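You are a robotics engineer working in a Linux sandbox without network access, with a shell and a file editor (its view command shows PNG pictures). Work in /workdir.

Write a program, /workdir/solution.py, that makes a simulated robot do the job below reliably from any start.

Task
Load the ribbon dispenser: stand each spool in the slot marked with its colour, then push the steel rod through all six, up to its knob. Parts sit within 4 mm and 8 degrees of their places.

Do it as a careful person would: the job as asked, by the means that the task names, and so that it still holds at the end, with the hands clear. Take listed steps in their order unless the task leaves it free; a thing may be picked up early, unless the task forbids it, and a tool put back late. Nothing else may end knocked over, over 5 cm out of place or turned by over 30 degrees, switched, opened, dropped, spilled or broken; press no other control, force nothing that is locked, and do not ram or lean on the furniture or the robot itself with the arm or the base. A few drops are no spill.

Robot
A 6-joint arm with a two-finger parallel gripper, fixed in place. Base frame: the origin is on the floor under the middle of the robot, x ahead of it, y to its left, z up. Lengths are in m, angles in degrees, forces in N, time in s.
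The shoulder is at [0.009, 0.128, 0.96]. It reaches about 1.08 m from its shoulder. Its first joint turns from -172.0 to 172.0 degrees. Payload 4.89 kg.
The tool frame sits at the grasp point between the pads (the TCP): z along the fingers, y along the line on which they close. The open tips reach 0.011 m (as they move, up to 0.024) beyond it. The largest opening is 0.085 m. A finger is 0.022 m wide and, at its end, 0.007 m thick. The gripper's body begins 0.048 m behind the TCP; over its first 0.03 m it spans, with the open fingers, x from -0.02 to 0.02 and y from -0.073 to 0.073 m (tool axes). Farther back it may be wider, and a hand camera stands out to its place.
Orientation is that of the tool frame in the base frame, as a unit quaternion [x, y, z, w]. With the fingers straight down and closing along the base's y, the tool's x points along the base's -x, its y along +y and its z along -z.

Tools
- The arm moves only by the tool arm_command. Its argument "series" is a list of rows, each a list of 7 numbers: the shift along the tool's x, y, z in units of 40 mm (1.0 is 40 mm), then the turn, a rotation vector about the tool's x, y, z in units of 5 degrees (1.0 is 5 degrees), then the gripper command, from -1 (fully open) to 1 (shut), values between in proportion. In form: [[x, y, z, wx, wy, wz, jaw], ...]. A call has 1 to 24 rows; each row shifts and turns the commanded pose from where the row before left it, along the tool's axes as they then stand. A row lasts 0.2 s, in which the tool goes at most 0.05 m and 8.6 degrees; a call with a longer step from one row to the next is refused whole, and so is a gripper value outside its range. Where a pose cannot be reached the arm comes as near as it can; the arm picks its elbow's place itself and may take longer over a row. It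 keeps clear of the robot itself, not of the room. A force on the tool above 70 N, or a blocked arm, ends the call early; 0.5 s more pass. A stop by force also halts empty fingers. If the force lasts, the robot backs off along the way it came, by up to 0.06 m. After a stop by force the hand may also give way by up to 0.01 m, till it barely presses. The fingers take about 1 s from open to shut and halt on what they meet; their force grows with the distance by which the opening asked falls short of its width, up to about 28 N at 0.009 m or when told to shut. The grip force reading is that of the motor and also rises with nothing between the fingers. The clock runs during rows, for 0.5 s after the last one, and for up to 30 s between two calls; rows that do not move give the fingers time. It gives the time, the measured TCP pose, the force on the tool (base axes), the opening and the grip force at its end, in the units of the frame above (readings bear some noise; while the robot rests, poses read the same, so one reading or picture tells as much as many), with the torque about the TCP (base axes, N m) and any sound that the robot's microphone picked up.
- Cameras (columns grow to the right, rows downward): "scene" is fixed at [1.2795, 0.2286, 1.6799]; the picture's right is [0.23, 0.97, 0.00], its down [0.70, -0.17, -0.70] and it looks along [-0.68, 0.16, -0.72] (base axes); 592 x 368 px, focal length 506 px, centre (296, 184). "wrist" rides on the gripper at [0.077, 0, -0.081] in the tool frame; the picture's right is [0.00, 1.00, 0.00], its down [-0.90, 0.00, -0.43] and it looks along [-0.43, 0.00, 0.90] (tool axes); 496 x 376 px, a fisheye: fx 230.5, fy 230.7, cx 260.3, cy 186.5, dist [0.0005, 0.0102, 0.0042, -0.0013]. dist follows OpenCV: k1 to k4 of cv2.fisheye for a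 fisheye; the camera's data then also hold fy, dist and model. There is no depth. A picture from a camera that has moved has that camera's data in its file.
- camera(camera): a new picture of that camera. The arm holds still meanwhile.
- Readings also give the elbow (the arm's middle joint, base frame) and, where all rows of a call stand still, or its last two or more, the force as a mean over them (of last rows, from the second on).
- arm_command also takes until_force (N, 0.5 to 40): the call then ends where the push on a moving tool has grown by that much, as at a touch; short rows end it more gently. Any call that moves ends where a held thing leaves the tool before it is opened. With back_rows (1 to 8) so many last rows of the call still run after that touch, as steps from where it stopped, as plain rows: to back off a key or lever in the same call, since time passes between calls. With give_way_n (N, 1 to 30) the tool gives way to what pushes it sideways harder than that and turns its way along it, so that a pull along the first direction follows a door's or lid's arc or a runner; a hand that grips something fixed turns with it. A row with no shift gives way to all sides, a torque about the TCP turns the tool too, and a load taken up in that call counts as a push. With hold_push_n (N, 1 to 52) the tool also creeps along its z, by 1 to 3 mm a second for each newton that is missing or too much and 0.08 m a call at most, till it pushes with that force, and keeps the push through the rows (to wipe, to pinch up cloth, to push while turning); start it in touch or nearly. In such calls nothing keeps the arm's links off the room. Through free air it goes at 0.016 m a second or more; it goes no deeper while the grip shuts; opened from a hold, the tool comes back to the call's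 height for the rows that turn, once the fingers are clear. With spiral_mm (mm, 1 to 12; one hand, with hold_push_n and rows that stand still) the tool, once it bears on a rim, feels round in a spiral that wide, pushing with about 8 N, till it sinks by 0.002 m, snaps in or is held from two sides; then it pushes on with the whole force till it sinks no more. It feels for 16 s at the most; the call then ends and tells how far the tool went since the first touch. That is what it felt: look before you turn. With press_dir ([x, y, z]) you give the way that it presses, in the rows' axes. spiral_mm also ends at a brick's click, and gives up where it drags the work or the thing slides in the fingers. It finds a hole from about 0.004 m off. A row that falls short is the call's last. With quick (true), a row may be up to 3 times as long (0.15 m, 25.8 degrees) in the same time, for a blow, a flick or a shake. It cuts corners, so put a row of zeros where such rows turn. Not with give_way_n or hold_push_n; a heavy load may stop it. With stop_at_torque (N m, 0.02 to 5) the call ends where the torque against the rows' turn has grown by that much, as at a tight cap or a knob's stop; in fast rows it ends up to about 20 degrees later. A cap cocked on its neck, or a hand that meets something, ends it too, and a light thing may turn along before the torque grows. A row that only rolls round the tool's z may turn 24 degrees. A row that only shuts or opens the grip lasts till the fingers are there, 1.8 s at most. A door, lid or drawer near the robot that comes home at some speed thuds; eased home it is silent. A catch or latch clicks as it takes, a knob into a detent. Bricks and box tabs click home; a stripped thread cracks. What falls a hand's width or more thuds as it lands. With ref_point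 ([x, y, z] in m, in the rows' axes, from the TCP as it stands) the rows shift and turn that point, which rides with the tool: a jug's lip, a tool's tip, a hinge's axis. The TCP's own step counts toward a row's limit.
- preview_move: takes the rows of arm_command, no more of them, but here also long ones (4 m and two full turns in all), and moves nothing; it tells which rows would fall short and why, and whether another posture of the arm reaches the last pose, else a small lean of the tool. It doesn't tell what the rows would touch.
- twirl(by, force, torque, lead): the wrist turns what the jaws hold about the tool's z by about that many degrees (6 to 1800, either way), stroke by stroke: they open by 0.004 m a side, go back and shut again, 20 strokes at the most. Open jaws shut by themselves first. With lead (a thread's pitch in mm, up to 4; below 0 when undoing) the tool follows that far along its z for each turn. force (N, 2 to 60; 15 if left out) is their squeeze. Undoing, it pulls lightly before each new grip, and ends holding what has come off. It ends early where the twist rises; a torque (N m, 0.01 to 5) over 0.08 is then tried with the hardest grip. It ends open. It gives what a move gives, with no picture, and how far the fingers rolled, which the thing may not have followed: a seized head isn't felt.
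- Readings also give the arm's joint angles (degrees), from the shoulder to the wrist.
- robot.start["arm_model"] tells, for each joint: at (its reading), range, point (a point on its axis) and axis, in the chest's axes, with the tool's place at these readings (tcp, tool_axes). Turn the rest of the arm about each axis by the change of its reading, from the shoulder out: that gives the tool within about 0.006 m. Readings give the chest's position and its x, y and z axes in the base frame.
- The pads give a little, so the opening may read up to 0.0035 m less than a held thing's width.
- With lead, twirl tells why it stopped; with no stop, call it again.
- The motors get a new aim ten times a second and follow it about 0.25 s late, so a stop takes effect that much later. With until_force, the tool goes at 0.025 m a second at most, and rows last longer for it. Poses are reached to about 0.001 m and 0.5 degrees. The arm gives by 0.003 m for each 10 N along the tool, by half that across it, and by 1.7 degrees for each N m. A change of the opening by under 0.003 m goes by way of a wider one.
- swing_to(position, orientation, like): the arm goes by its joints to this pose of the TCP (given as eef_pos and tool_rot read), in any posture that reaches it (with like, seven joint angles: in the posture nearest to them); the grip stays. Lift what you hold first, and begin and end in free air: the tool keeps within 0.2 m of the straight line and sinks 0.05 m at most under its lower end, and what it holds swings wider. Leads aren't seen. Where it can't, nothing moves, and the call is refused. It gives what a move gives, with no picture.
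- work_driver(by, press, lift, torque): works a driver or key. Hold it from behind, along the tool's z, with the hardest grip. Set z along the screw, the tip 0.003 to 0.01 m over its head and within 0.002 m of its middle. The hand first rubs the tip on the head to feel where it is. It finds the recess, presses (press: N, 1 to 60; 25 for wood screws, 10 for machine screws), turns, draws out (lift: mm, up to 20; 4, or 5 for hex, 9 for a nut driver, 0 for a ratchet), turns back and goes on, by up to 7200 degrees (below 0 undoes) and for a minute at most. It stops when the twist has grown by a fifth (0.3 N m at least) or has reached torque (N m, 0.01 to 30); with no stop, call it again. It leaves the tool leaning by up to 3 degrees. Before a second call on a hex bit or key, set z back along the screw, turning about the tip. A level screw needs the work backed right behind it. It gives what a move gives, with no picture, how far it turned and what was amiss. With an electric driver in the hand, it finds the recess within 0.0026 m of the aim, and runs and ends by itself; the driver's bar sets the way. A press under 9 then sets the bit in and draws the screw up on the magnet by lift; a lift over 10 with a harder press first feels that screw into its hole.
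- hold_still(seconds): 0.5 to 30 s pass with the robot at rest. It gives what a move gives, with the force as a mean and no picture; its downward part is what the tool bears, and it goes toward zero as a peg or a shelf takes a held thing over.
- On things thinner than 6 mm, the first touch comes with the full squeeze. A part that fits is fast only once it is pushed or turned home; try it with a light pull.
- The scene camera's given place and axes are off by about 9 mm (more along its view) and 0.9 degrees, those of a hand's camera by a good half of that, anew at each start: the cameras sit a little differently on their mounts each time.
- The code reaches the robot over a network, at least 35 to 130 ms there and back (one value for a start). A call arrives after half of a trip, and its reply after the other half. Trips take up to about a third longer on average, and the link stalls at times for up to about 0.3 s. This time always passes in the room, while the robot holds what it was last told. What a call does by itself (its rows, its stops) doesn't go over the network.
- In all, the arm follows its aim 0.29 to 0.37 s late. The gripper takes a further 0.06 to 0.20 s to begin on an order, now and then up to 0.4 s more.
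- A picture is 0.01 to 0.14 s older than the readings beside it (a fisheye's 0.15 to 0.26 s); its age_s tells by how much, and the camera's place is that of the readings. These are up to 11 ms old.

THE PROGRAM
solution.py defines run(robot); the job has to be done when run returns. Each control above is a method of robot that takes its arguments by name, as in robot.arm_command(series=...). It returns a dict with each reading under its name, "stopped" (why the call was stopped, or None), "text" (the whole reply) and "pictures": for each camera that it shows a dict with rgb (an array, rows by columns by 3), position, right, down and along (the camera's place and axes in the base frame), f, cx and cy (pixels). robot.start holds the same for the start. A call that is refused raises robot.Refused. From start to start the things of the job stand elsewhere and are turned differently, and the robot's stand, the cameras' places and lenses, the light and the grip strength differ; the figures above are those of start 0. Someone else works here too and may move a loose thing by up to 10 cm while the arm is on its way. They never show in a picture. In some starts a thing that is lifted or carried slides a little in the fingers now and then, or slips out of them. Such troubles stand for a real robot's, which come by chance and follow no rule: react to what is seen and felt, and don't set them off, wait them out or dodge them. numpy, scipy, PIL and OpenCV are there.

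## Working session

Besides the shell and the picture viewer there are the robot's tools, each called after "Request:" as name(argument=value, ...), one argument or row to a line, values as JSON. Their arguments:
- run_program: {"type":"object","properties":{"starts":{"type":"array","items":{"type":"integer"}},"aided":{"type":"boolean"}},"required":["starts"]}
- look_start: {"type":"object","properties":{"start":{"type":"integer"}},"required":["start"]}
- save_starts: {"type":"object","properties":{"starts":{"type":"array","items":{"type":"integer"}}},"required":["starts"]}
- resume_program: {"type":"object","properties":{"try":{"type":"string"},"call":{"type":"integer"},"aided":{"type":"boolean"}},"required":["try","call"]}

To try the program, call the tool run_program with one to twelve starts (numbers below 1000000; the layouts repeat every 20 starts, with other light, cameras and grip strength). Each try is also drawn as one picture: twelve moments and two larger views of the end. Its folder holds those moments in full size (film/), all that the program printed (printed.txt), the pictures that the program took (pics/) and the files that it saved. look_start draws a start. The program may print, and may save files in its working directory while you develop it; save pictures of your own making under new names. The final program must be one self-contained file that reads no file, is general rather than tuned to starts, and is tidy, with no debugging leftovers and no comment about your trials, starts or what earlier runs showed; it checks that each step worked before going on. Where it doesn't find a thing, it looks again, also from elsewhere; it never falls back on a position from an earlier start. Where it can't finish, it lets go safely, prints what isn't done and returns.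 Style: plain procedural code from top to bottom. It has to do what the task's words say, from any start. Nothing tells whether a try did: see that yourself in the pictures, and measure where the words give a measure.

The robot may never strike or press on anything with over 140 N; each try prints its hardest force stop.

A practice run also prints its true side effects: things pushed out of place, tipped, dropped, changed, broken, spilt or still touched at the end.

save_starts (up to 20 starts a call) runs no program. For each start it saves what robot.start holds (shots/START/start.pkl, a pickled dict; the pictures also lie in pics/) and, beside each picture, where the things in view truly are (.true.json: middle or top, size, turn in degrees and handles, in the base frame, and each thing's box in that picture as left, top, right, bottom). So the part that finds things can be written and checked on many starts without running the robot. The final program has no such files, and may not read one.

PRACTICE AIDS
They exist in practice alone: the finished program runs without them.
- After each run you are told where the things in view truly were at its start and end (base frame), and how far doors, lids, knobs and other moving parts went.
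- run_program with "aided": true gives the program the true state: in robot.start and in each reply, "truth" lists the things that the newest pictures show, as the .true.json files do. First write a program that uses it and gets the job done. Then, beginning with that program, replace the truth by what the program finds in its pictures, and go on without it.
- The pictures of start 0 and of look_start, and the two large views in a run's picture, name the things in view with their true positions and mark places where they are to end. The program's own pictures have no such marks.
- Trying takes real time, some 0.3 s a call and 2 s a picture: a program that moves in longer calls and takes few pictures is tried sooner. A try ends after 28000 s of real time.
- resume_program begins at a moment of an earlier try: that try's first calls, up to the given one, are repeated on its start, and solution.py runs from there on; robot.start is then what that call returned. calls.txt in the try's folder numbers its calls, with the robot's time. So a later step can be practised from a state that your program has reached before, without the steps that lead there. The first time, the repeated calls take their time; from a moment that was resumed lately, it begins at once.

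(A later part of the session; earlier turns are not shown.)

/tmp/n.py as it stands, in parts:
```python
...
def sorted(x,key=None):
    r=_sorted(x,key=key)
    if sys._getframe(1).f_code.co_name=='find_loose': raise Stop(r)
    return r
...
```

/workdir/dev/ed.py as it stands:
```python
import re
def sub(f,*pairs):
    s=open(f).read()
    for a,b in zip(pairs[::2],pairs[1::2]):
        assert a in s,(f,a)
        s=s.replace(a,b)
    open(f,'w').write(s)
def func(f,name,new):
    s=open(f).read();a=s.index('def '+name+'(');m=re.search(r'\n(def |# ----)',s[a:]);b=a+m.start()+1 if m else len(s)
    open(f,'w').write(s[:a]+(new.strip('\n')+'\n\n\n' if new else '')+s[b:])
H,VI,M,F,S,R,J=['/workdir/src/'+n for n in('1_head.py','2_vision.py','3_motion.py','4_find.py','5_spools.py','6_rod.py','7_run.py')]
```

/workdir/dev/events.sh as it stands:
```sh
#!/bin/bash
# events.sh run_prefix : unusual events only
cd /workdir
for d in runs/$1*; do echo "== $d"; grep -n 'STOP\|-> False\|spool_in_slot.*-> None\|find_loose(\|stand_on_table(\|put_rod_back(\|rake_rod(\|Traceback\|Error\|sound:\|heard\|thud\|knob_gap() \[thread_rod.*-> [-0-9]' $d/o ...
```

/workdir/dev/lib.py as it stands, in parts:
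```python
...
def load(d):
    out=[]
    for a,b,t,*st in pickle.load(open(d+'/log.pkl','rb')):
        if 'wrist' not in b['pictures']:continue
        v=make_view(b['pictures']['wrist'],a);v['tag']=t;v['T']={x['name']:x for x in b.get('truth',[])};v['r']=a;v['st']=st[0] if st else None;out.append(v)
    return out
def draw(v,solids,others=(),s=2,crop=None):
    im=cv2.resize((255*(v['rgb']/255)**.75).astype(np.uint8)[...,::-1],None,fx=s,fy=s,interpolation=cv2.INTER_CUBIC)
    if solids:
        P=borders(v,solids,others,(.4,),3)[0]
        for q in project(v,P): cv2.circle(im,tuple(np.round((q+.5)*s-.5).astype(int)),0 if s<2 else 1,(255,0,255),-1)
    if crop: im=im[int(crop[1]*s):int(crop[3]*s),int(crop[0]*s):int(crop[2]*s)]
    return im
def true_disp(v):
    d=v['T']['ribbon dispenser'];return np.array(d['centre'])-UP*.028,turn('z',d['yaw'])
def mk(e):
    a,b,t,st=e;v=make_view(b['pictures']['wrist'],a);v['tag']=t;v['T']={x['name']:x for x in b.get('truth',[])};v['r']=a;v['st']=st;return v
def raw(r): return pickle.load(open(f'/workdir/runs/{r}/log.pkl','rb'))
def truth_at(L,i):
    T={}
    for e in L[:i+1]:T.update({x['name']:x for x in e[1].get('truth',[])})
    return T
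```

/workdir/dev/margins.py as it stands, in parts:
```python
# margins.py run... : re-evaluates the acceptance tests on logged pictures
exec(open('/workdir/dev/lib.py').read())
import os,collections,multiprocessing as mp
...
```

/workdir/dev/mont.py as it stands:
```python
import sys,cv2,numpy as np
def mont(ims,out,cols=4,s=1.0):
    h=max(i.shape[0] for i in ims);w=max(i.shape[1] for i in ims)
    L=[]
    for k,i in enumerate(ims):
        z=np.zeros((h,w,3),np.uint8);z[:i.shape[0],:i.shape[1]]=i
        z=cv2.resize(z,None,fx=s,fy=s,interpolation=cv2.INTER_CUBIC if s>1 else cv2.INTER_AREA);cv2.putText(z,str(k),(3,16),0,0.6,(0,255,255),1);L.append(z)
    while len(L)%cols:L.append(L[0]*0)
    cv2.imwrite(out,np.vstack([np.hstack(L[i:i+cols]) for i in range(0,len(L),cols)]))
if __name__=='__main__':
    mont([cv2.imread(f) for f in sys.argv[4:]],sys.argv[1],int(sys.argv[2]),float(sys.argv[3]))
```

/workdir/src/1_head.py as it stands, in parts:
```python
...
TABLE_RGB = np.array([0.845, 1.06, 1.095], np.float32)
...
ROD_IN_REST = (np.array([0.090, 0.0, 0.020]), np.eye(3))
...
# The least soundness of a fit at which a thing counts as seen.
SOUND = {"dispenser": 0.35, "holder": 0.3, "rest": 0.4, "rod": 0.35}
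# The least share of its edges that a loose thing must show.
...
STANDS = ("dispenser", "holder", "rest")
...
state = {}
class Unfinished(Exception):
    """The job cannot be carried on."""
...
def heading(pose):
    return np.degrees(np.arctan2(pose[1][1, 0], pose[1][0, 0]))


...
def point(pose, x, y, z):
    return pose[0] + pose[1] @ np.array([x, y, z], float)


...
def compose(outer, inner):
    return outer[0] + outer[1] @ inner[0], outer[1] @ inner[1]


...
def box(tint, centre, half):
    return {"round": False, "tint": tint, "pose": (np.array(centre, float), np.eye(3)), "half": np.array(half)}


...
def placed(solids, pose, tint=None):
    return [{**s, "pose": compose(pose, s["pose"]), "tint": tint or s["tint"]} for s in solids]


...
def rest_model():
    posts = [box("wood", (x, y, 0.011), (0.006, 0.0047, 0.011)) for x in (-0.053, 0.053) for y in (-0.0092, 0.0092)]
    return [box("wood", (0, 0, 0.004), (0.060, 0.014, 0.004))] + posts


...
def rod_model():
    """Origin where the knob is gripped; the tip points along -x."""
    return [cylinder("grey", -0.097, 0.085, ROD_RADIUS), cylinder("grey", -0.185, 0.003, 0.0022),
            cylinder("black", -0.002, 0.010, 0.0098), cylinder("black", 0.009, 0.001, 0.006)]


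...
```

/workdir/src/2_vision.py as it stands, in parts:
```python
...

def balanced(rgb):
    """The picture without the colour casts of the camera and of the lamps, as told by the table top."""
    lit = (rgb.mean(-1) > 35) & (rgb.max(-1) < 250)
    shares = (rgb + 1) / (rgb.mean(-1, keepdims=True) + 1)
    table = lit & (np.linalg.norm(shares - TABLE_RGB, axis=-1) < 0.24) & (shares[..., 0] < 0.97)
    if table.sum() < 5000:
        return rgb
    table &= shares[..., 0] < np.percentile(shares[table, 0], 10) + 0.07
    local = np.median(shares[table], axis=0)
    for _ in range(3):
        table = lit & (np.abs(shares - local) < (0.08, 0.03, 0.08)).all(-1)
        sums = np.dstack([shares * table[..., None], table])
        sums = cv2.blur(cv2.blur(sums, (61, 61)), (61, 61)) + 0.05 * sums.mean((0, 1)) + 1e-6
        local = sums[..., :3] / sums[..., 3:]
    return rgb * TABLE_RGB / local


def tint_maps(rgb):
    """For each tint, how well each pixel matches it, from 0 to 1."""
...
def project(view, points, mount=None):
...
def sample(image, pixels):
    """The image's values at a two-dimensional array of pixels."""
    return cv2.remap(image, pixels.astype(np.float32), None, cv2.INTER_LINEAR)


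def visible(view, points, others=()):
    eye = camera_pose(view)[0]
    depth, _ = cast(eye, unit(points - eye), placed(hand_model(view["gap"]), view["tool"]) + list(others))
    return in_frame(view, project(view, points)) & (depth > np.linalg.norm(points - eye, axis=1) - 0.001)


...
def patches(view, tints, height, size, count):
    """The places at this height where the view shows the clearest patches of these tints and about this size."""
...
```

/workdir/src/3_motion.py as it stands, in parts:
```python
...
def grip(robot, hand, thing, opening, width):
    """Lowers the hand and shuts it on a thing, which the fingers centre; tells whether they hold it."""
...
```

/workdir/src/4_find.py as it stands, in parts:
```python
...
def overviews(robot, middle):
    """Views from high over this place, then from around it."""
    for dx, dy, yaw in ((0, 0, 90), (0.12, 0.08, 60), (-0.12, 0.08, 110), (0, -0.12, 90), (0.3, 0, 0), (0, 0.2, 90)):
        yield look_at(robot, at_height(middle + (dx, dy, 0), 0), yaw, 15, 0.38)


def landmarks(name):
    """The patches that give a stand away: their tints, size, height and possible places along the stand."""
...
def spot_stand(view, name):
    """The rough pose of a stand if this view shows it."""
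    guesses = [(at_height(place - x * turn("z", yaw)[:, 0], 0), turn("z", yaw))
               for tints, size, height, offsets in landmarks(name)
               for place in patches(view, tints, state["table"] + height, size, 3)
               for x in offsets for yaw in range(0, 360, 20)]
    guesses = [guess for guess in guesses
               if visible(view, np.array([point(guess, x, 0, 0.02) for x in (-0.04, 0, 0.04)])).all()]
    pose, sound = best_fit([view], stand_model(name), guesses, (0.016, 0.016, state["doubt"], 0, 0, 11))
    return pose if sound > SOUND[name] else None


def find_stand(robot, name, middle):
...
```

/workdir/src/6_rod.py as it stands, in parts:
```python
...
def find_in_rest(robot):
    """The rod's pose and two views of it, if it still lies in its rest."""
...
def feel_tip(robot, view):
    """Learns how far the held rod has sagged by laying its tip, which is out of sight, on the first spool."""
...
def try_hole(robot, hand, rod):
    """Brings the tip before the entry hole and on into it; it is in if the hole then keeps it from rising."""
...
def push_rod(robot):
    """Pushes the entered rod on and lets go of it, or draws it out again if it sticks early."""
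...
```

Request:
run_program(
  starts=[231,268,281,263,247,218],
  aided=true,
)

```text
start 231: the program ran to its end; ended at 312 s after 127 calls; force stops 0; side effects: none; picture: runs/030_start231/film.png
truly, at the start (base frame, m): ribbon dispenser middle [0.319, 0.72, 0.733], turned 7.0 degrees; red spool middle [0.589, 0.603, 0.736], turned -115.0 degrees; gold spool middle [0.636, 0.582, 0.736], turned -115.0 degrees; green spool middle [0.518, 0.636, 0.736], turned -115.0 degrees; pink spool middle [0.613, 0.593, 0.736], turned -115.0 degrees; blue spool middle [0.542, 0.625, 0.736], turned -115.0 degrees; white spool middle [0.565, 0.614, 0.736], turned -115.0 degrees; steel rod middle [0.334, 0.617, 0.725], turned -73.0 degrees; spool holder middle [0.577, 0.608, 0.714], turned -25.0 degrees; rod rest middle [0.334, 0.616, 0.716], turned 17.0 degrees
truly, at the end (base frame, m): ribbon dispenser middle [0.318, 0.72, 0.733], turned 7.0 degrees; red spool middle [0.255, 0.712, 0.746], turned -83.0 degrees; gold spool middle [0.279, 0.716, 0.746], turned -83.0 degrees; green spool middle [0.305, 0.719, 0.746], turned -83.0 degrees; pink spool middle [0.332, 0.722, 0.746], turned -83.0 degrees; blue spool middle [0.356, 0.725, 0.746], turned -83.0 degrees; white spool middle [0.383, 0.729, 0.746], turned -83.0 degrees; steel rod middle [0.331, 0.721, 0.745], turned -79.0 degrees; tally counter count key middle [0.344, 0.842, 0.755], slid to -0.0 (shut 0.0, open 0.005); tally counter clear key middle [0.31, 0.842, 0.755], slid to -0.0 (shut 0.0, open 0.005); tally counter middle [0.33, 0.83, 0.728], turned 180.0 degrees; rod rest middle [0.334, 0.616, 0.716], turned 17.0 degrees; kitchen scale tare button middle [0.59, 0.794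, 0.724], slid to -0.0 (shut 0.0, open 0.002); kitchen scale middle [0.535, 0.88, 0.714], turned 0.0 degrees; spool holder middle [0.577, 0.609, 0.714], turned -24.0 degrees; small dish middle [0.33, 0.96, 0.718], turned 180.0 degrees
truly, parts that move: kitchen scale tare button slides from 0 (shut) to 2 (open) mm: -0 at the start, -0 to -0 on the way, -0 at the end; tally counter clear key slides from 0 (shut) to 5 (open) mm: -0 at the start, -0 to -0 on the way, -0 at the end; tally counter count key slides from 0 (shut) to 5 (open) mm: -0 at the start, -0 to -0 on the way, -0 at the end
Done: six spools stand in their slots and the rod is in up to its knob.

start 268: the program ran to its end; ended at 347 s after 131 calls; force stops 0; side effects: none; picture: runs/030_start268/film.png
truly, at the start (base frame, m): ribbon dispenser middle [0.294, 0.516, 0.733], turned 11.0 degrees; red spool middle [0.536, 0.505, 0.736], turned -96.0 degrees; gold spool middle [0.587, 0.5, 0.736], turned -96.0 degrees; green spool middle [0.458, 0.514, 0.736], turned -96.0 degrees; pink spool middle [0.562, 0.503, 0.736], turned -96.0 degrees; blue spool middle [0.484, 0.511, 0.736], turned -96.0 degrees; white spool middle [0.51, 0.508, 0.736], turned -96.0 degrees; steel rod middle [0.276, 0.414, 0.725], turned -94.0 degrees; spool holder middle [0.523, 0.506, 0.714], turned -6.0 degrees; rod rest middle [0.275, 0.414, 0.716], turned -4.0 degrees; kitchen scale tare button middle [0.54, 0.644, 0.724], slid to -0.0 (shut 0.0, open 0.002)
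truly, at the end (base frame, m): ribbon dispenser middle [0.292, 0.516, 0.733], turned 11.0 degrees; red spool middle [0.228, 0.504, 0.746], turned -79.0 degrees; gold spool middle [0.252, 0.509, 0.746], turned -79.0 degrees; green spool middle [0.279, 0.514, 0.746], turned -79.0 degrees; pink spool middle [0.303, 0.519, 0.746], turned -79.0 degrees; blue spool middle [0.33, 0.524, 0.746], turned -79.0 degrees; white spool middle [0.355, 0.529, 0.746], turned -79.0 degrees; steel rod middle [0.305, 0.518, 0.745], turned -76.0 degrees; tally counter count key middle [0.294, 0.692, 0.755], slid to -0.0 (shut 0.0, open 0.005); tally counter clear key middle [0.26, 0.692, 0.755], slid to -0.0 (shut 0.0, open 0.005); tally counter middle [0.28, 0.68, 0.728], turned 180.0 degrees; spool holder middle [0.523, 0.507, 0.714], turned -6.0 degrees; kitchen scale tare button middle [0.54, 0.644, 0.724], slid to -0.0 (shut 0.0, open 0.002); rod rest middle [0.275, 0.417, 0.716], turned -4.0 degrees; kitchen scale middle [0.485, 0.73, 0.714], turned 0.0 degrees; small dish middle [0.28, 0.81, 0.718], turned 180.0 degrees
truly, parts that move: kitchen scale tare button slides from 0 (shut) to 2 (open) mm: -0 at the start, -0 to -0 on the way, -0 at the end; tally counter count key slides from 0 (shut) to 5 (open) mm: -0 at the start, -0 to -0 on the way, -0 at the end; tally counter clear key slides from 0 (shut) to 5 (open) mm: -0 at the start, -0 to -0 on the way, -0 at the end
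Done: six spools stand in their slots and the rod is in up to its knob.

start 281: the program ran to its end; ended at 310 s after 128 calls; force stops 0; side effects: none; picture: runs/030_start281/film.png
truly, at the start (base frame, m): ribbon dispenser middle [0.289, 0.565, 0.733], turned -175.0 degrees; red spool middle [0.512, 0.567, 0.736], turned -77.0 degrees; gold spool middle [0.563, 0.579, 0.736], turned -77.0 degrees; green spool middle [0.436, 0.55, 0.736], turned -77.0 degrees; pink spool middle [0.538, 0.573, 0.736], turned -77.0 degrees; blue spool middle [0.462, 0.556, 0.736], turned -77.0 degrees; white spool middle [0.487, 0.562, 0.736], turned -77.0 degrees; steel rod middle [0.292, 0.458, 0.725], turned -94.0 degrees; rod rest middle [0.291, 0.458, 0.716], turned -4.0 degrees; spool holder middle [0.5, 0.564, 0.714], turned 13.0 degrees
truly, at the end (base frame, m): ribbon dispenser middle [0.291, 0.565, 0.733], turned -175.0 degrees; red spool middle [0.355, 0.57, 0.746], turned -85.0 degrees; gold spool middle [0.329, 0.569, 0.746], turned -85.0 degrees; green spool middle [0.305, 0.567, 0.746], turned -85.0 degrees; pink spool middle [0.278, 0.565, 0.746], turned -85.0 degrees; blue spool middle [0.253, 0.563, 0.746], turned -85.0 degrees; white spool middle [0.226, 0.561, 0.746], turned -85.0 degrees; steel rod middle [0.277, 0.564, 0.745], turned 97.0 degrees; tally counter clear key middle [0.26, 0.742, 0.755], slid to -0.0 (shut 0.0, open 0.005); tally counter count key middle [0.294, 0.742, 0.755], slid to -0.0 (shut 0.0, open 0.005); rod rest middle [0.291, 0.457, 0.716], turned -4.0 degrees; tally counter middle [0.28, 0.73, 0.728], turned 180.0 degrees; small dish middle [0.28, 0.86, 0.718], turned 180.0 degrees; spool holder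 middle [0.5, 0.564, 0.714], turned 13.0 degrees; kitchen scale middle [0.485, 0.78, 0.714], turned 0.0 degrees; kitchen scale tare button middle [0.54, 0.694, 0.724], slid to -0.0 (shut 0.0, open 0.002)
truly, parts that move: tally counter clear key slides from 0 (shut) to 5 (open) mm: -0 at the start, -0 to -0 on the way, -0 at the end; tally counter count key slides from 0 (shut) to 5 (open) mm: -0 at the start, -0 to -0 on the way, -0 at the end; kitchen scale tare button slides from 0 (shut) to 2 (open) mm: -0 at the start, -0 to -0 on the way, -0 at the end
Done: six spools stand in their slots and the rod is in up to its knob.

start 263: the program ran to its end; ended at 333 s after 137 calls; force stops 0; side effects: none; picture: runs/030_start263/film.png
truly, at the start (base frame, m): ribbon dispenser middle [0.546, 0.608, 0.733], turned 7.0 degrees; red spool middle [0.687, 0.499, 0.736], turned -90.0 degrees; gold spool middle [0.739, 0.499, 0.736], turned -90.0 degrees; green spool middle [0.609, 0.498, 0.736], turned -90.0 degrees; pink spool middle [0.713, 0.499, 0.736], turned -90.0 degrees; blue spool middle [0.635, 0.499, 0.736], turned -90.0 degrees; white spool middle [0.661, 0.499, 0.736], turned -90.0 degrees; steel rod middle [0.442, 0.495, 0.725], turned -83.0 degrees; tally counter clear key middle [0.41, 0.742, 0.755], slid to -0.0 (shut 0.0, open 0.005); rod rest middle [0.441, 0.494, 0.716], turned 7.0 degrees; tally counter count key middle [0.444, 0.742, 0.755], slid to -0.0 (shut 0.0, open 0.005); tally counter middle [0.43, 0.73, 0.728], turned 180.0 degrees
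truly, at the end (base frame, m): ribbon dispenser middle [0.546, 0.608, 0.733], turned 7.0 degrees; red spool middle [0.481, 0.6, 0.746], turned -84.0 degrees; gold spool middle [0.507, 0.604, 0.746], turned -83.0 degrees; green spool middle [0.533, 0.607, 0.746], turned -83.0 degrees; pink spool middle [0.558, 0.61, 0.746], turned -83.0 degrees; blue spool middle [0.584, 0.613, 0.746], turned -83.0 degrees; white spool middle [0.611, 0.617, 0.746], turned -83.0 degrees; steel rod middle [0.559, 0.61, 0.745], turned 94.0 degrees; kitchen scale tare button middle [0.69, 0.694, 0.724], slid to -0.0 (shut 0.0, open 0.002); spool holder middle [0.674, 0.498, 0.714], turned 0.0 degrees; kitchen scale middle [0.635, 0.78, 0.714], turned 0.0 degrees; tally counter count key middle [0.444, 0.742, 0.755], slid to -0.0 (shut 0.0, open 0.005); tally counter middle [0.43, 0.73, 0.728], turned 180.0 degrees; gold elastic cord middle [0.824, 0.752, 0.71]; rod rest middle [0.441, 0.494, 0.716], turned 7.0 degrees; ribbon bow middle [0.827, 0.784, 0.713], turned 175.0 degrees
truly, parts that move: tally counter clear key slides from 0 (shut) to 5 (open) mm: -0 at the start, -0 to -0 on the way, -0 at the end; tally counter count key slides from 0 (shut) to 5 (open) mm: -0 at the start, -0 to -0 on the way, -0 at the end; kitchen scale tare button slides from 0 (shut) to 2 (open) mm: -0 at the start, -0 to -0 on the way, -0 at the end
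Done: six spools stand in their slots and the rod is in up to its knob.

start 247: the program ran to its end; ended at 342 s after 133 calls; force stops 0; side effects: none; picture: runs/030_start247/film.png
truly, at the start (base frame, m): ribbon dispenser middle [0.293, 0.598, 0.733], turned -1.0 degrees; red spool middle [0.508, 0.544, 0.736], turned -77.0 degrees; gold spool middle [0.559, 0.556, 0.736], turned -77.0 degrees; green spool middle [0.432, 0.527, 0.736], turned -77.0 degrees; pink spool middle [0.533, 0.55, 0.736], turned -77.0 degrees; blue spool middle [0.457, 0.533, 0.736], turned -77.0 degrees; white spool middle [0.483, 0.538, 0.736], turned -77.0 degrees; steel rod middle [0.288, 0.527, 0.725], turned -89.0 degrees
truly, at the end (base frame, m): ribbon dispenser middle [0.292, 0.598, 0.733], turned -1.0 degrees; red spool middle [0.227, 0.6, 0.746], turned -92.0 degrees; gold spool middle [0.253, 0.599, 0.746], turned -91.0 degrees; green spool middle [0.278, 0.599, 0.746], turned -91.0 degrees; pink spool middle [0.304, 0.597, 0.746], turned 89.0 degrees; blue spool middle [0.331, 0.597, 0.746], turned -91.0 degrees; white spool middle [0.356, 0.597, 0.746], turned -91.0 degrees; steel rod middle [0.305, 0.597, 0.745], turned -91.0 degrees; tally counter count key middle [0.294, 0.742, 0.755], slid to -0.0 (shut 0.0, open 0.005); spool holder middle [0.495, 0.541, 0.714], turned 13.0 degrees; tally counter clear key middle [0.26, 0.742, 0.755], slid to -0.0 (shut 0.0, open 0.005); rod rest middle [0.287, 0.527, 0.716], turned 2.0 degrees; tally counter middle [0.28, 0.73, 0.728], turned 180.0 degrees; kitchen scale tare button middle [0.54, 0.694, 0.724], slid to -0.0 (shut 0.0, open 0.002); kitchen scale middle [0.485, 0.78, 0.714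], turned 0.0 degrees; small dish middle [0.28, 0.86, 0.718], turned 180.0 degrees
truly, parts that move: tally counter count key slides from 0 (shut) to 5 (open) mm: -0 at the start, -0 to -0 on the way, -0 at the end; tally counter clear key slides from 0 (shut) to 5 (open) mm: -0 at the start, -0 to -0 on the way, -0 at the end; kitchen scale tare button slides from 0 (shut) to 2 (open) mm: -0 at the start, -0 to -0 on the way, -0 at the end
Done: six spools stand in their slots and the rod is in up to its knob.

start 218: the program ran to its end; ended at 316 s after 127 calls; force stops 0; side effects: none; picture: runs/030_start218/film.png
truly, at the start (base frame, m): ribbon dispenser middle [0.309, 0.487, 0.733], turned 13.0 degrees; red spool middle [0.533, 0.484, 0.736], turned -105.0 degrees; gold spool middle [0.583, 0.471, 0.736], turned -105.0 degrees; green spool middle [0.457, 0.505, 0.736], turned -105.0 degrees; pink spool middle [0.558, 0.478, 0.736], turned -105.0 degrees; blue spool middle [0.482, 0.498, 0.736], turned -105.0 degrees; white spool middle [0.507, 0.491, 0.736], turned -105.0 degrees; steel rod middle [0.379, 0.393, 0.725], turned -92.0 degrees; rod rest middle [0.378, 0.393, 0.716], turned -2.0 degrees; tally counter clear key middle [0.26, 0.642, 0.755], slid to -0.0 (shut 0.0, open 0.005); tally counter count key middle [0.294, 0.642, 0.755], slid to -0.0 (shut 0.0, open 0.005); tally counter middle [0.28, 0.63, 0.728], turned 180.0 degrees; spool holder middle [0.52, 0.487, 0.714], turned -15.0 degrees
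truly, at the end (base frame, m): ribbon dispenser middle [0.308, 0.487, 0.733], turned 13.0 degrees; red spool middle [0.244, 0.473, 0.746], turned -77.0 degrees; gold spool middle [0.269, 0.479, 0.746], turned -77.0 degrees; green spool middle [0.294, 0.484, 0.746], turned -77.0 degrees; pink spool middle [0.32, 0.491, 0.746], turned -77.0 degrees; blue spool middle [0.345, 0.497, 0.746], turned -77.0 degrees; white spool middle [0.37, 0.502, 0.746], turned -77.0 degrees; steel rod middle [0.321, 0.49, 0.745], turned -75.0 degrees; tally counter count key middle [0.294, 0.642, 0.755], slid to -0.0 (shut 0.0, open 0.005); spool holder middle [0.52, 0.488, 0.714], turned -15.0 degrees; tally counter clear key middle [0.26, 0.642, 0.755], slid to -0.0 (shut 0.0, open 0.005); rod rest middle [0.378, 0.392, 0.716], turned -2.0 degrees; tally counter middle [0.28, 0.63, 0.728], turned 180.0 degrees; kitchen scale tare button middle [0.54, 0.594, 0.724], slid to -0.0 (shut 0.0, open 0.002); kitchen scale middle [0.485, 0.68, 0.714], turned 0.0 degrees; small dish middle [0.28, 0.76, 0.718], turned 180.0 degrees
truly, parts that move: tally counter clear key slides from 0 (shut) to 5 (open) mm: -0 at the start, -0 to -0 on the way, -0 at the end; tally counter count key slides from 0 (shut) to 5 (open) mm: -0 at the start, -0 to -0 on the way, -0 at the end; kitchen scale tare button slides from 0 (shut) to 2 (open) mm: -0 at the start, -0 to -0 on the way, -0 at the end
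Done: six spools stand in their slots and the rod is in up to its knob.
```

```bash
cd /workdir && cat > dev/rodlog.sh <<'E'
cd /workdir; for d in runs/$1*; do echo == $d; sed -n '/find_in_rest()/,$p' $d/out.txt | grep 'grip() \|feel_tip.*STOP\|feel_tip()\|try_hole.*STOP\|try_hole() .*False\|TRUE steel.*tool \[[89 ][0-9]\|push_rod.*STOP\|left the\|thud' | sed 's/STOP stopped in/STOP/; s/: the force on the tool changed.*//; s/ \[[a-z_<]*\] ->/ ->/; s/  */ /g; s/move<//; s/<[a-z_<]* n[0-9]* \[[^]]*\]//; s/TRUE steel rod.*tool/T/; s/gap.*STOP//' | cut -c1-90 | head -${2:-12} | tr '\n' ';'; echo; done
E
bash dev/rodlog.sh 030; dev/events.sh 030_start268 5; dev/events.sh 030_start247 5
```

```text
== runs/030_start218
 grip() -> True 0.0s <[ 0.4 0. 14.5] -179.9 -0.0>; T [89.4 0.5 14.9];t277.3 feel_tip err[ 0.6 -0.6 14.5] F[0.3, 0.8, -0.6]  row 19; feel_tip() -> True 0.0s <[ 0.4 0. 14.5] -179.9 0.2>;t290.0 try_hole err[-0.3 0.6 -8.5] F[0.2, 0.2, -0.6]  row 4;
== runs/030_start231
 grip() -> True 0.0s <[-1.1 -0. 13.8] -179.8 0.0>; T [88.2 0.3 13.3];t274.2 feel_tip err[-0.8 -0.8 14.5] F[0.6, 0.2, -1.3]  row 19; feel_tip() -> True 0.0s <[-1.1 -0. 13.8] -179.8 0.2>;t286.6 try_hole err[-0.9 1.7 -9.6] F[-1.0, 0.2, -0.9]  row 3;t297.7 push_rod err[ 1.1 -0.3 -0.6] F[6.23, 2.42, 1.64]  row 19;
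== runs/030_start247
 grip() -> True 0.0s <[-0.8 -0. 11.4] 180.0 -0.0>; T [88.9 -0.6 12.8];t302.9 feel_tip err[-0.8 1. 14.1] F[0.3, -0.2, -0.8]  row 19; feel_tip() -> True 0.0s <[-0.8 -0. 11.4] 180.0 0.3>;t315.7 try_hole err[ 0.9 0.8 -8.8] F[-0.4, -0.2, -0.2]  row 3;
== runs/030_start263
 grip() -> True 0.0s <[-0.8 0. 12.6] -179.9 24.1>; T [ 83.1 -0. -19.1];t272.6 feel_tip err[ 0. -0.3 22.8] F[-0.5, 0.3, -1.1]  row 16; feel_tip() -> True 0.0s <[-0.8 0. 12.6] -179.9 21.5>;t285.0 try_hole err[ 0.4 1.7 -8.5] F[1.0, -0.2, -0.6]  row 3; grip() -> True 0.0s <[-0.2 0. 14.5] 179.7 -0.3>;
== runs/030_start268
 grip() -> True 0.0s <[-0.4 -0. 14. ] -179.9 -0.0>; T [88.7 0.5 15.5];t308.1 feel_tip err[ 0.1 -1. 16.4] F[0.6, 0.2, -1.2]  row 19; feel_tip() -> True 0.0s <[-0.4 -0. 14. ] -179.9 -0.5>;t321.2 try_hole err[ 0. 1.1 -8.7] F[0.4, -1.0, -0.5]  row 3;
== runs/030_start281
 grip() -> True 0.0s <[ 0.7 0. 12.2] 179.9 -0.2>; T [90.1 -0.5 13. ];t271.9 feel_tip err[ 0.3 -0.7 13.6] F[0.2, -0.3, -1.3]  row 20; feel_tip() -> True 0.0s <[ 0.7 0. 12.2] 179.9 0.2>;t284.6 try_hole err[ 0.5 -0.4 -9.8] F[0.5, 0.6, -0.9]  row 3;t295.8 push_rod err[-1.1 -0.3 -0. ] F[-4.35, 0.14, 0.5]  row 19;
== runs/030_start268
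258: find_loose(rod) [thread_rod<do_job] -> (<[364.6 409.6 725.9] -3.9 -0.2>, ({}, {})) 22.4s 
276:t308.1 feel_tip<enter_rod n24 [541.7 563. 792.9] err[ 0.1 -1. 16.4] F[0.6, 0.2, -1.2] gap19.8 STOP row 19
283:t321.2 try_hole<enter_rod n9 [552.1 567.1 761.8] err[ 0. 1.1 -8.7] F[0.4, -1.0, -0.5] gap19.8 STOP row 3
307: knob_gap() [thread_rod<do_job] -> -0.000 0.0s 
== runs/030_start247
274:t302.9 feel_tip<enter_rod n24 [543.8 593.7 788.3] err[-0.8 1. 14.1] F[0.3, -0.2, -0.8] gap19.6 STOP row 19
281:t315.7 try_hole<enter_rod n9 [555.9 593.2 759.4] err[ 0.9 0.8 -8.8] F[-0.4, -0.2, -0.2] gap19.2 STOP row 3
299: knob_gap() [thread_rod<do_job] -> -0.001 0.0s 
```

```bash
cd /workdir && cat > dev/sound.py <<'E'
import sys,re,glob,collections
D=collections.defaultdict(list)
for d in sum([glob.glob(f'/workdir/runs/{a}*') for a in sys.argv[1:]],[]):
    L=open(d+'/out.txt').read().split('\n');n=sum('PIC' in l and 'study_disp' in l for l in L)
    if n!=7:print(d[14:],'study pics',n)
    for l,nx in zip(L,L[1:]):
        m=re.match(r'\s+soundness\(\) \[([a-z_<]*)\] -> (\S+)',l)
        if m:
            k=m[1].split('<')[0]
            if k in('best_fit','follow_stand'):k=nx.split()[0]
            D[k].append((float(m[2]),d.split('start')[1]))
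for k,r in sorted(D.items()):
    r.sort();print(k.ljust(24),len(r),'med',r[len(r)//2][0],' '.join(f'{a:.2f}({b})' for a,b in r[:5]))
E
python dev/sound.py 030; echo; python dev/sound.py 014 016 | grep 'find_in\|spot\|pics'; grep -v 'TRUE\|^t[0-9]' runs/030_start247/out.txt | sed 's/ \[[a-z_<]*\] ->/ ->/; s/look<look_at<//' | cut -c1-80 | head -22 | tr '\n' ';'
```

```text
030_start247 study pics 8
find_in_dispenser        7 med 0.578 0.53(263) 0.55(231) 0.56(247) 0.58(268) 0.60(263)
find_in_rest             6 med 0.705 0.17(268) 0.70(231) 0.70(281) 0.70(263) 0.71(247)
find_loose(rod)          1 med 0.778 0.78(268)
follow_stand(dispenser)  91 med 0.704 0.48(281) 0.50(281) 0.51(281) 0.52(231) 0.52(281)
follow_stand(holder)     42 med 0.572 0.48(281) 0.50(231) 0.50(281) 0.51(268) 0.51(218)
follow_stand(rest)       6 med 0.731 0.69(231) 0.70(281) 0.73(218) 0.73(247) 0.73(263)
read_colours()           7 med 0.77 0.26(247) 0.65(231) 0.75(268) 0.77(281) 0.79(218)
soundness()              10 med 0.381 0.00(268) 0.00(268) 0.00(268) 0.24(268) 0.26(268)
spot_stand(dispenser)    10 med 0.591 0.18(231) 0.24(247) 0.30(247) 0.35(247) 0.51(268)
spot_stand(holder)       7 med 0.464 0.22(247) 0.41(218) 0.46(263) 0.46(281) 0.50(247)
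spot_stand(rest)         8 med 0.673 0.28(218) 0.29(263) 0.62(268) 0.66(218) 0.67(231)
study_dispenser          42 med 0.698 0.58(268) 0.59(281) 0.62(231) 0.62(281) 0.62(263)
t272.8                   1 med 0.242 0.24(268)

014_start3 study pics 6
014_start5 study pics 6
014_start8 study pics 6
014_start2 study pics 6
014_start0 study pics 12
014_start7 study pics 6
016_start18 study pics 6
016_start13 study pics 6
016_start14 study pics 6
016_start16 study pics 6
016_start12 study pics 6
016_start19 study pics 6
016_start17 study pics 6
find_in_dispenser        16 med 0.526 0.38(19) 0.44(2) 0.45(0) 0.45(3) 0.49(17)
find_in_rest             14 med 0.714 0.64(7) 0.69(19) 0.69(8) 0.70(18) 0.71(5)
PIC 0 overviews;  soundness() -> 0.238 0.0s ;  spot_stand(dispenser) -> None 2.1s ;  soundness() -> 0.216 0.0s ;  spot_stand(holder) -> None 3.3s ;  soundness() -> 0.708 0.0s ;  spot_stand(rest) -> <[286.6 522.2 695.8] 1.5 0.0> 2.4s ;PIC 1 overviews;  soundness() -> 0.298 0.0s ;  spot_stand(dispenser) -> None 1.7s ;  soundness() -> 0.500 0.0s ;  spot_stand(holder) -> <[492.7 537.6 696.5] 13.8 0.0> 5.1s ;PIC 2 overviews;  soundness() -> 0.354 0.0s ;  spot_stand(dispenser) -> <[670.2 772.8 716.4] 95.2 0.0> 1.9s ;PIC 3 study_dispenser;  soundness() -> 0.256 0.0s ;  read_colours() -> ((red, white, gold, green, pink, blue), 0.000) 0.0s ;PIC 4 overviews;  soundness() -> 0.591 0.0s ;  spot_stand(dispenser) -> <[298.5 591.8 700.5] -0.8 0.0> 2.0s ;PIC 5 study_dispenser;
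```

```bash
cd /workdir && cat > /tmp/a.py <<'E'
exec(open('/workdir/dev/lib.py').read())
ims=[]
for r,i in (('030_start247',0),('030_start247',1),('030_start231',0),('030_start218',0),('030_start263',0)):
    L=raw(r);v=mk(L[i]);state.clear();state.update(v['st']);im=draw(v,[],s=1)
    for n,c in(('dispenser',(0,0,255)),('rest',(0,255,0))):
        t,s,h,_=landmarks(n)[0]
        for q in project(v,patches(v,t,.705+h,s,3)):cv2.circle(im,tuple(q.astype(int)),5,c,1)
    ims.append(im[:300])
L=raw('030_start268');i=[i for i,e in enumerate(L) if 'find_in_rest' in e[2]][0];v=mk(L[i]);state.update(v['st'])
ims.append(draw(v,placed(rod_model(),compose(state['rest'],ROD_IN_REST)),s=1)[:300]);print(state['rest'][0],heading(state['rest']))
mont(ims,'/tmp/m.png',3,.9)
E
OMP_NUM_THREADS=1 python /tmp/a.py
```

```text
[0.28 0.41 0.71] -3.2238597257583357
```

View /tmp/m.png

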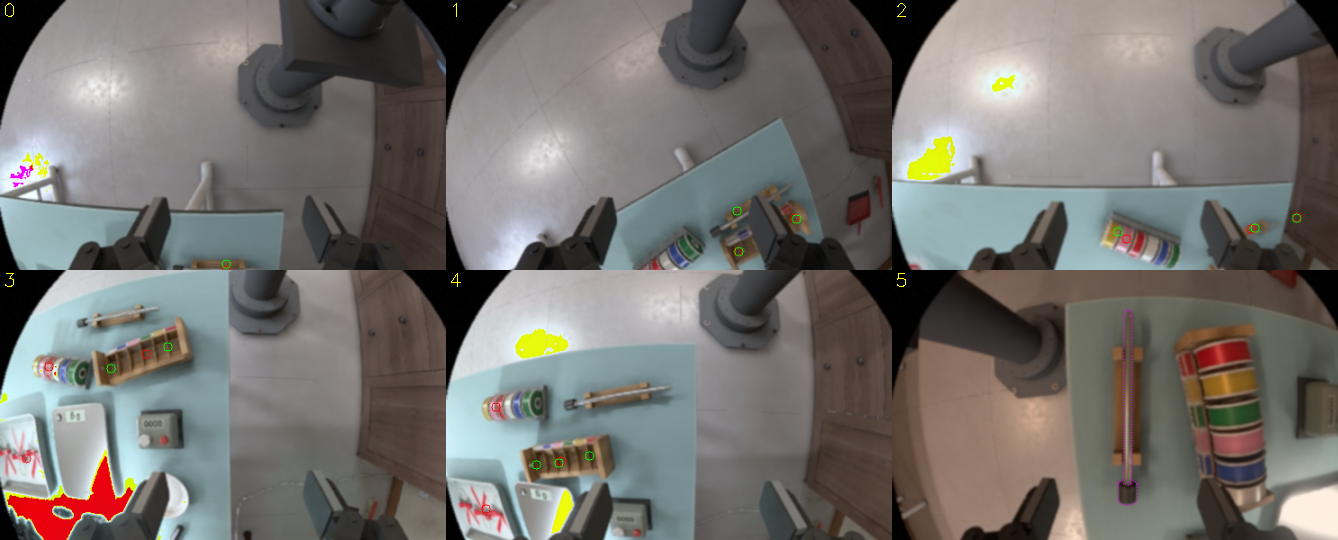

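```bash
cd /workdir && sed -i "s|(255\*(v\['rgb'\]/255)\*\*.75)|(255*np.clip(v['rgb']/255,0,1)**.75)|" dev/lib.py && python - <<'E'
exec(open('dev/ed.py').read())
func(VI,'balanced','''
def balanced(rgb):
    """The picture without the colour casts of camera and lamps, as told by the table: the greenest pale surface."""
    shares = (rgb + 1) / (rgb.mean(-1, keepdims=True) + 1)
    pale = (rgb.mean(-1) > 35) & (rgb.max(-1) < 250) & (np.abs(shares - TABLE_RGB) < (0.22, 0.12, 0.22)).all(-1)
    if pale.sum() < 5000:
        return rgb
    table = pale & (np.abs(shares[..., 1] - np.percentile(shares[pale, 1], 90)) < 0.03)
    sums = np.dstack([shares * table[..., None], table])
    sums = cv2.blur(cv2.blur(sums, (61, 61)), (61, 61)) + 0.05 * sums.mean((0, 1)) + 1e-6
    return rgb * TABLE_RGB * sums[..., 3:] / sums[..., :3]
''')
func(F,'survey','''
def work_area(robot):
    """The middle of the part of the table that the scene camera shows within the arm's reach."""
    scene = robot.start["pictures"]["scene"]
    table = tint_maps(balanced(cv2.GaussianBlur(scene["rgb"].astype(np.float32), (0, 0), 1)))["table"]
    rows, columns = np.indices(table.shape).reshape(2, -1, 1)
    rays = (columns - scene["cx"]) * scene["right"] + (rows - scene["cy"]) * scene["down"]
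    rays = rays / scene["f"] + scene["along"]
    places = scene["position"] + rays * (state["table"] - scene["position"][2]) / np.minimum(rays[:, 2:], -0.01)
    near = np.linalg.norm(places - state["base"], axis=1) < 0.95
    return np.average(places, 0, (table.ravel() + 0.001) * near + 1e-9)


def survey(robot):
    """Finds the three stands."""
    for view in overviews(robot, work_area(robot)):
        for name in STANDS:
            if state.get(name) is None:
                state[name] = spot_stand(view, name)
        missing = [name for name in STANDS if state[name] is None]
        if not missing:
            return
    raise Unfinished("not found: " + ", ".join(missing))
''')
sub(H,'"dispenser": 0.35,','"dispenser": 0.38,')
E
cat > /tmp/a.py <<'E'
exec(open('/workdir/dev/lib.py').read())
import json,os,types
R=[]
for s in os.listdir('/workdir/shots'):
    st=pickle.load(open(f'/workdir/shots/{s}/start.pkl','rb'));state['base']=np.add(st['chest position'],st['arm_model']['point'][0])
    w=work_area(types.SimpleNamespace(start=st));T=json.load(open(f'/workdir/shots/{s}/pics/000_scene.true.json'))
    T=T if isinstance(T,list) else list(T.values())[0]
    T={t['name']:t['centre'] for t in T if 'centre' in t}
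    try:R.append([int(s),*w[:2],*((np.add(T['ribbon dispenser'],T['steel rod'])/4+np.array(T['red spool'])/2)-w)[:2]])
    except KeyError as e:print(s,e,w)
R=np.array(R);print(len(R));print(np.percentile(R[:,1:],[0,5,50,95,100],axis=0))
ims=[]
for r in '030_start268 028_start211 030_start231 028_start306 021_start109 028_start213 028_start229 030_start247 030_start218'.split():
    L=raw(r);q=[]
    for i,e in enumerate(L):
        v=mk(e);state.update(L[-1][3]);b=v['rgb']/(v['rgb'].mean(-1,keepdims=True)+1e-3);d=true_disp({'T':truth_at(L,max(i,3))})
        P=np.array([point(d,x,y,0) for x in np.linspace(-.08,.08,9) for y in(-.05,.05,.06)]);P=P[visible(v,P,placed([box('h',(0,0,.035),(.095,.04,.035))],d)+placed(rest_model()+placed(rod_model(),ROD_IN_REST),state['rest']))]
        if len(P)>8:q.append((sample(v['maps']['table'],project(v,P)[None]).mean(),i))
    q.sort();print(r,' '.join(f'{a:.2f}({b})' for a,b in q[:4]))
E
OMP_NUM_THREADS=1 python /tmp/a.py; OMP_NUM_THREADS=1 python dev/margins.py runs/030* runs/021* runs/028_start21[13] runs/028_start229 runs/016_start9 | grep -v 'support\|NEG' | cut -c1-80
```

```text
cover find_in_holder       55 med 0.70 | 0.41(281,gold) 0.42(247,gold) 0.43(107,
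cover find_in_holder W     11 med 0.55 | 0.47(211,white) 0.50(268,white) 0.52(21
cover inspect_stand        55 med 0.87 | 0.64(229,red) 0.67(281,red) 0.68(231,re
cover inspect_stand W      11 med 0.68 | 0.61(9,white) 0.62(107,white) 0.62(218,
cover load_spool           55 med 0.51 | 0.39(263,green) 0.41(268,blue) 0.42(229
cover load_spool W         11 med 0.42 | 0.31(9,white) 0.32(213,white) 0.38(211,
dispenser carry_spool      66 med 0.73 | 0.57(9,14) 0.59(229,17) 0.61(9,17)
dispenser inspect_stand    11 med 0.59 | 0.54(211,28) 0.54(229,28) 0.55(281,28)
dispenser load_spool       66 med 0.71 | 0.51(281,27) 0.52(281,24) 0.55(211,15)
holder find_in_holder      66 med 0.58 | 0.48(211,10) 0.48(229,10) 0.48(9,10)
holder inspect_stand       14 med 0.53 | 0.50(229,9) 0.50(231,9) 0.50(281,9)
labels                     5 med 0.99 | 0.13(9,1) 0.99(268,1) 0.99(109,1)
rest inspect_stand         11 med 0.73 | 0.69(231,29) 0.71(281,29) 0.71(211,29)
study rate                 74 med 0.74 | 0.00(247,3) 0.62(268,6) 0.63(229,5)Traceback (most recent call last):
  File "/tmp/a.py", line 8, in <module>
    T={t['name']:t['centre'] for t in T if 'centre' in t}
                                      ^
TypeError: 'float' object is not iterable
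```

```bash
cd /workdir && sed -i 's/list(T.values())\[0\]/[x for x in T.values() if isinstance(x,list)][0]/' /tmp/a.py; OMP_NUM_THREADS=1 python /tmp/a.py 2>&1 | tail -22
```

```text
140
[[ 0.22  0.39 -0.07 -0.11]
 [ 0.34  0.43 -0.04 -0.08]
 [ 0.44  0.54  0.03 -0.03]
 [ 0.55  0.62  0.11  0.06]
 [ 0.57  0.65  0.21  0.16]]
030_start268 1.00(0) 1.00(2) 1.00(3) 1.00(4)
028_start211 1.00(1) 1.00(3) 1.00(4) 1.00(5)
030_start231 1.00(1) 1.00(3) 1.00(4) 1.00(5)
028_start306 1.00(2) 1.00(3) 1.00(4) 1.00(5)
021_start109 1.00(0) 1.00(2) 1.00(3) 1.00(4)
028_start213 0.82(25) 0.86(20) 0.89(26) 0.90(23)
028_start229 1.00(1) 1.00(3) 1.00(4) 1.00(5)
030_start247 0.94(11) 0.97(4) 1.00(8) 1.00(31)
030_start218 1.00(0) 1.00(1) 1.00(3) 1.00(4)
```

```bash
cd /workdir && python - <<'E'
exec(open('dev/ed.py').read())
func(F,'survey','''
def survey(robot):
    """Finds the three stands: first any of them, then the others from there."""
    for view in overviews(robot, work_area(robot)):
        state.update({name: spot_stand(view, name) for name in STANDS})
        found = [state[name][0] for name in STANDS if state[name]]
        if found:
            break
    else:
        raise Unfinished("the things of the job were not found")
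    for name in STANDS:
        if not state[name]:
            find_stand(robot, name, np.mean(found, axis=0))
''')
sub(F,'state["table"] + height, size, 3)','state["table"] + height, size, 6 if "wood" in tints else 3)')
E
cat > /tmp/a.py <<'E'
exec(open('/workdir/dev/lib.py').read())
ims=[]
for r in('019_start33','028_start231'):
    L=raw(r);T=truth_at(L,len(L)-1)['steel rod'];print(T)
    c=np.array(T['centre']);state.update(L[-1][3])
    I=[i for i,e in enumerate(L) if 'find_loose' in e[2] and len(e[3]['loaded'])==6]
    print([(i,int(1000*np.linalg.norm((np.array(L[i][0]['eef_pos'])-c)[:2]))) for i in I[::2]])
    i=min(I[::2],key=lambda i:np.linalg.norm((np.array(L[i][0]['eef_pos'])-c)[:2]))
    ims+=[draw(mk(L[k]),[],s=1)[:300,50:450] for k in(I[0]-1,i,i+1)]
mont(ims,'/tmp/m.png',3,1)
E
OMP_NUM_THREADS=1 python /tmp/a.py
```

```text
{'name': 'steel rod', 'centre': [0.485, 0.516, 0.766], 'size': [0.02, 0.02, 0.198], 'yaw': -136.0, 'tilt': 122, 'foot_top_z': [0.704, 0.829]}
[(37, 245), (40, 341), (42, 169), (44, 417), (47, 237), (49, 230), (51, 250), (54, 312), (56, 133), (59, 226), (61, 132), (63, 317), (66, 235), (68, 344), (70, 221)]
{'name': 'steel rod', 'centre': [0.53, 0.699, 0.753], 'size': [0.02, 0.02, 0.198], 'yaw': -142.0, 'tilt': 113, 'foot_top_z': [0.704, 0.802]}
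[(37, 61), (40, 76), (42, 390), (44, 123), (47, 57), (49, 50), (51, 128), (54, 122), (56, 227), (59, 55), (61, 258), (63, 81), (66, 81), (68, 67)]
```

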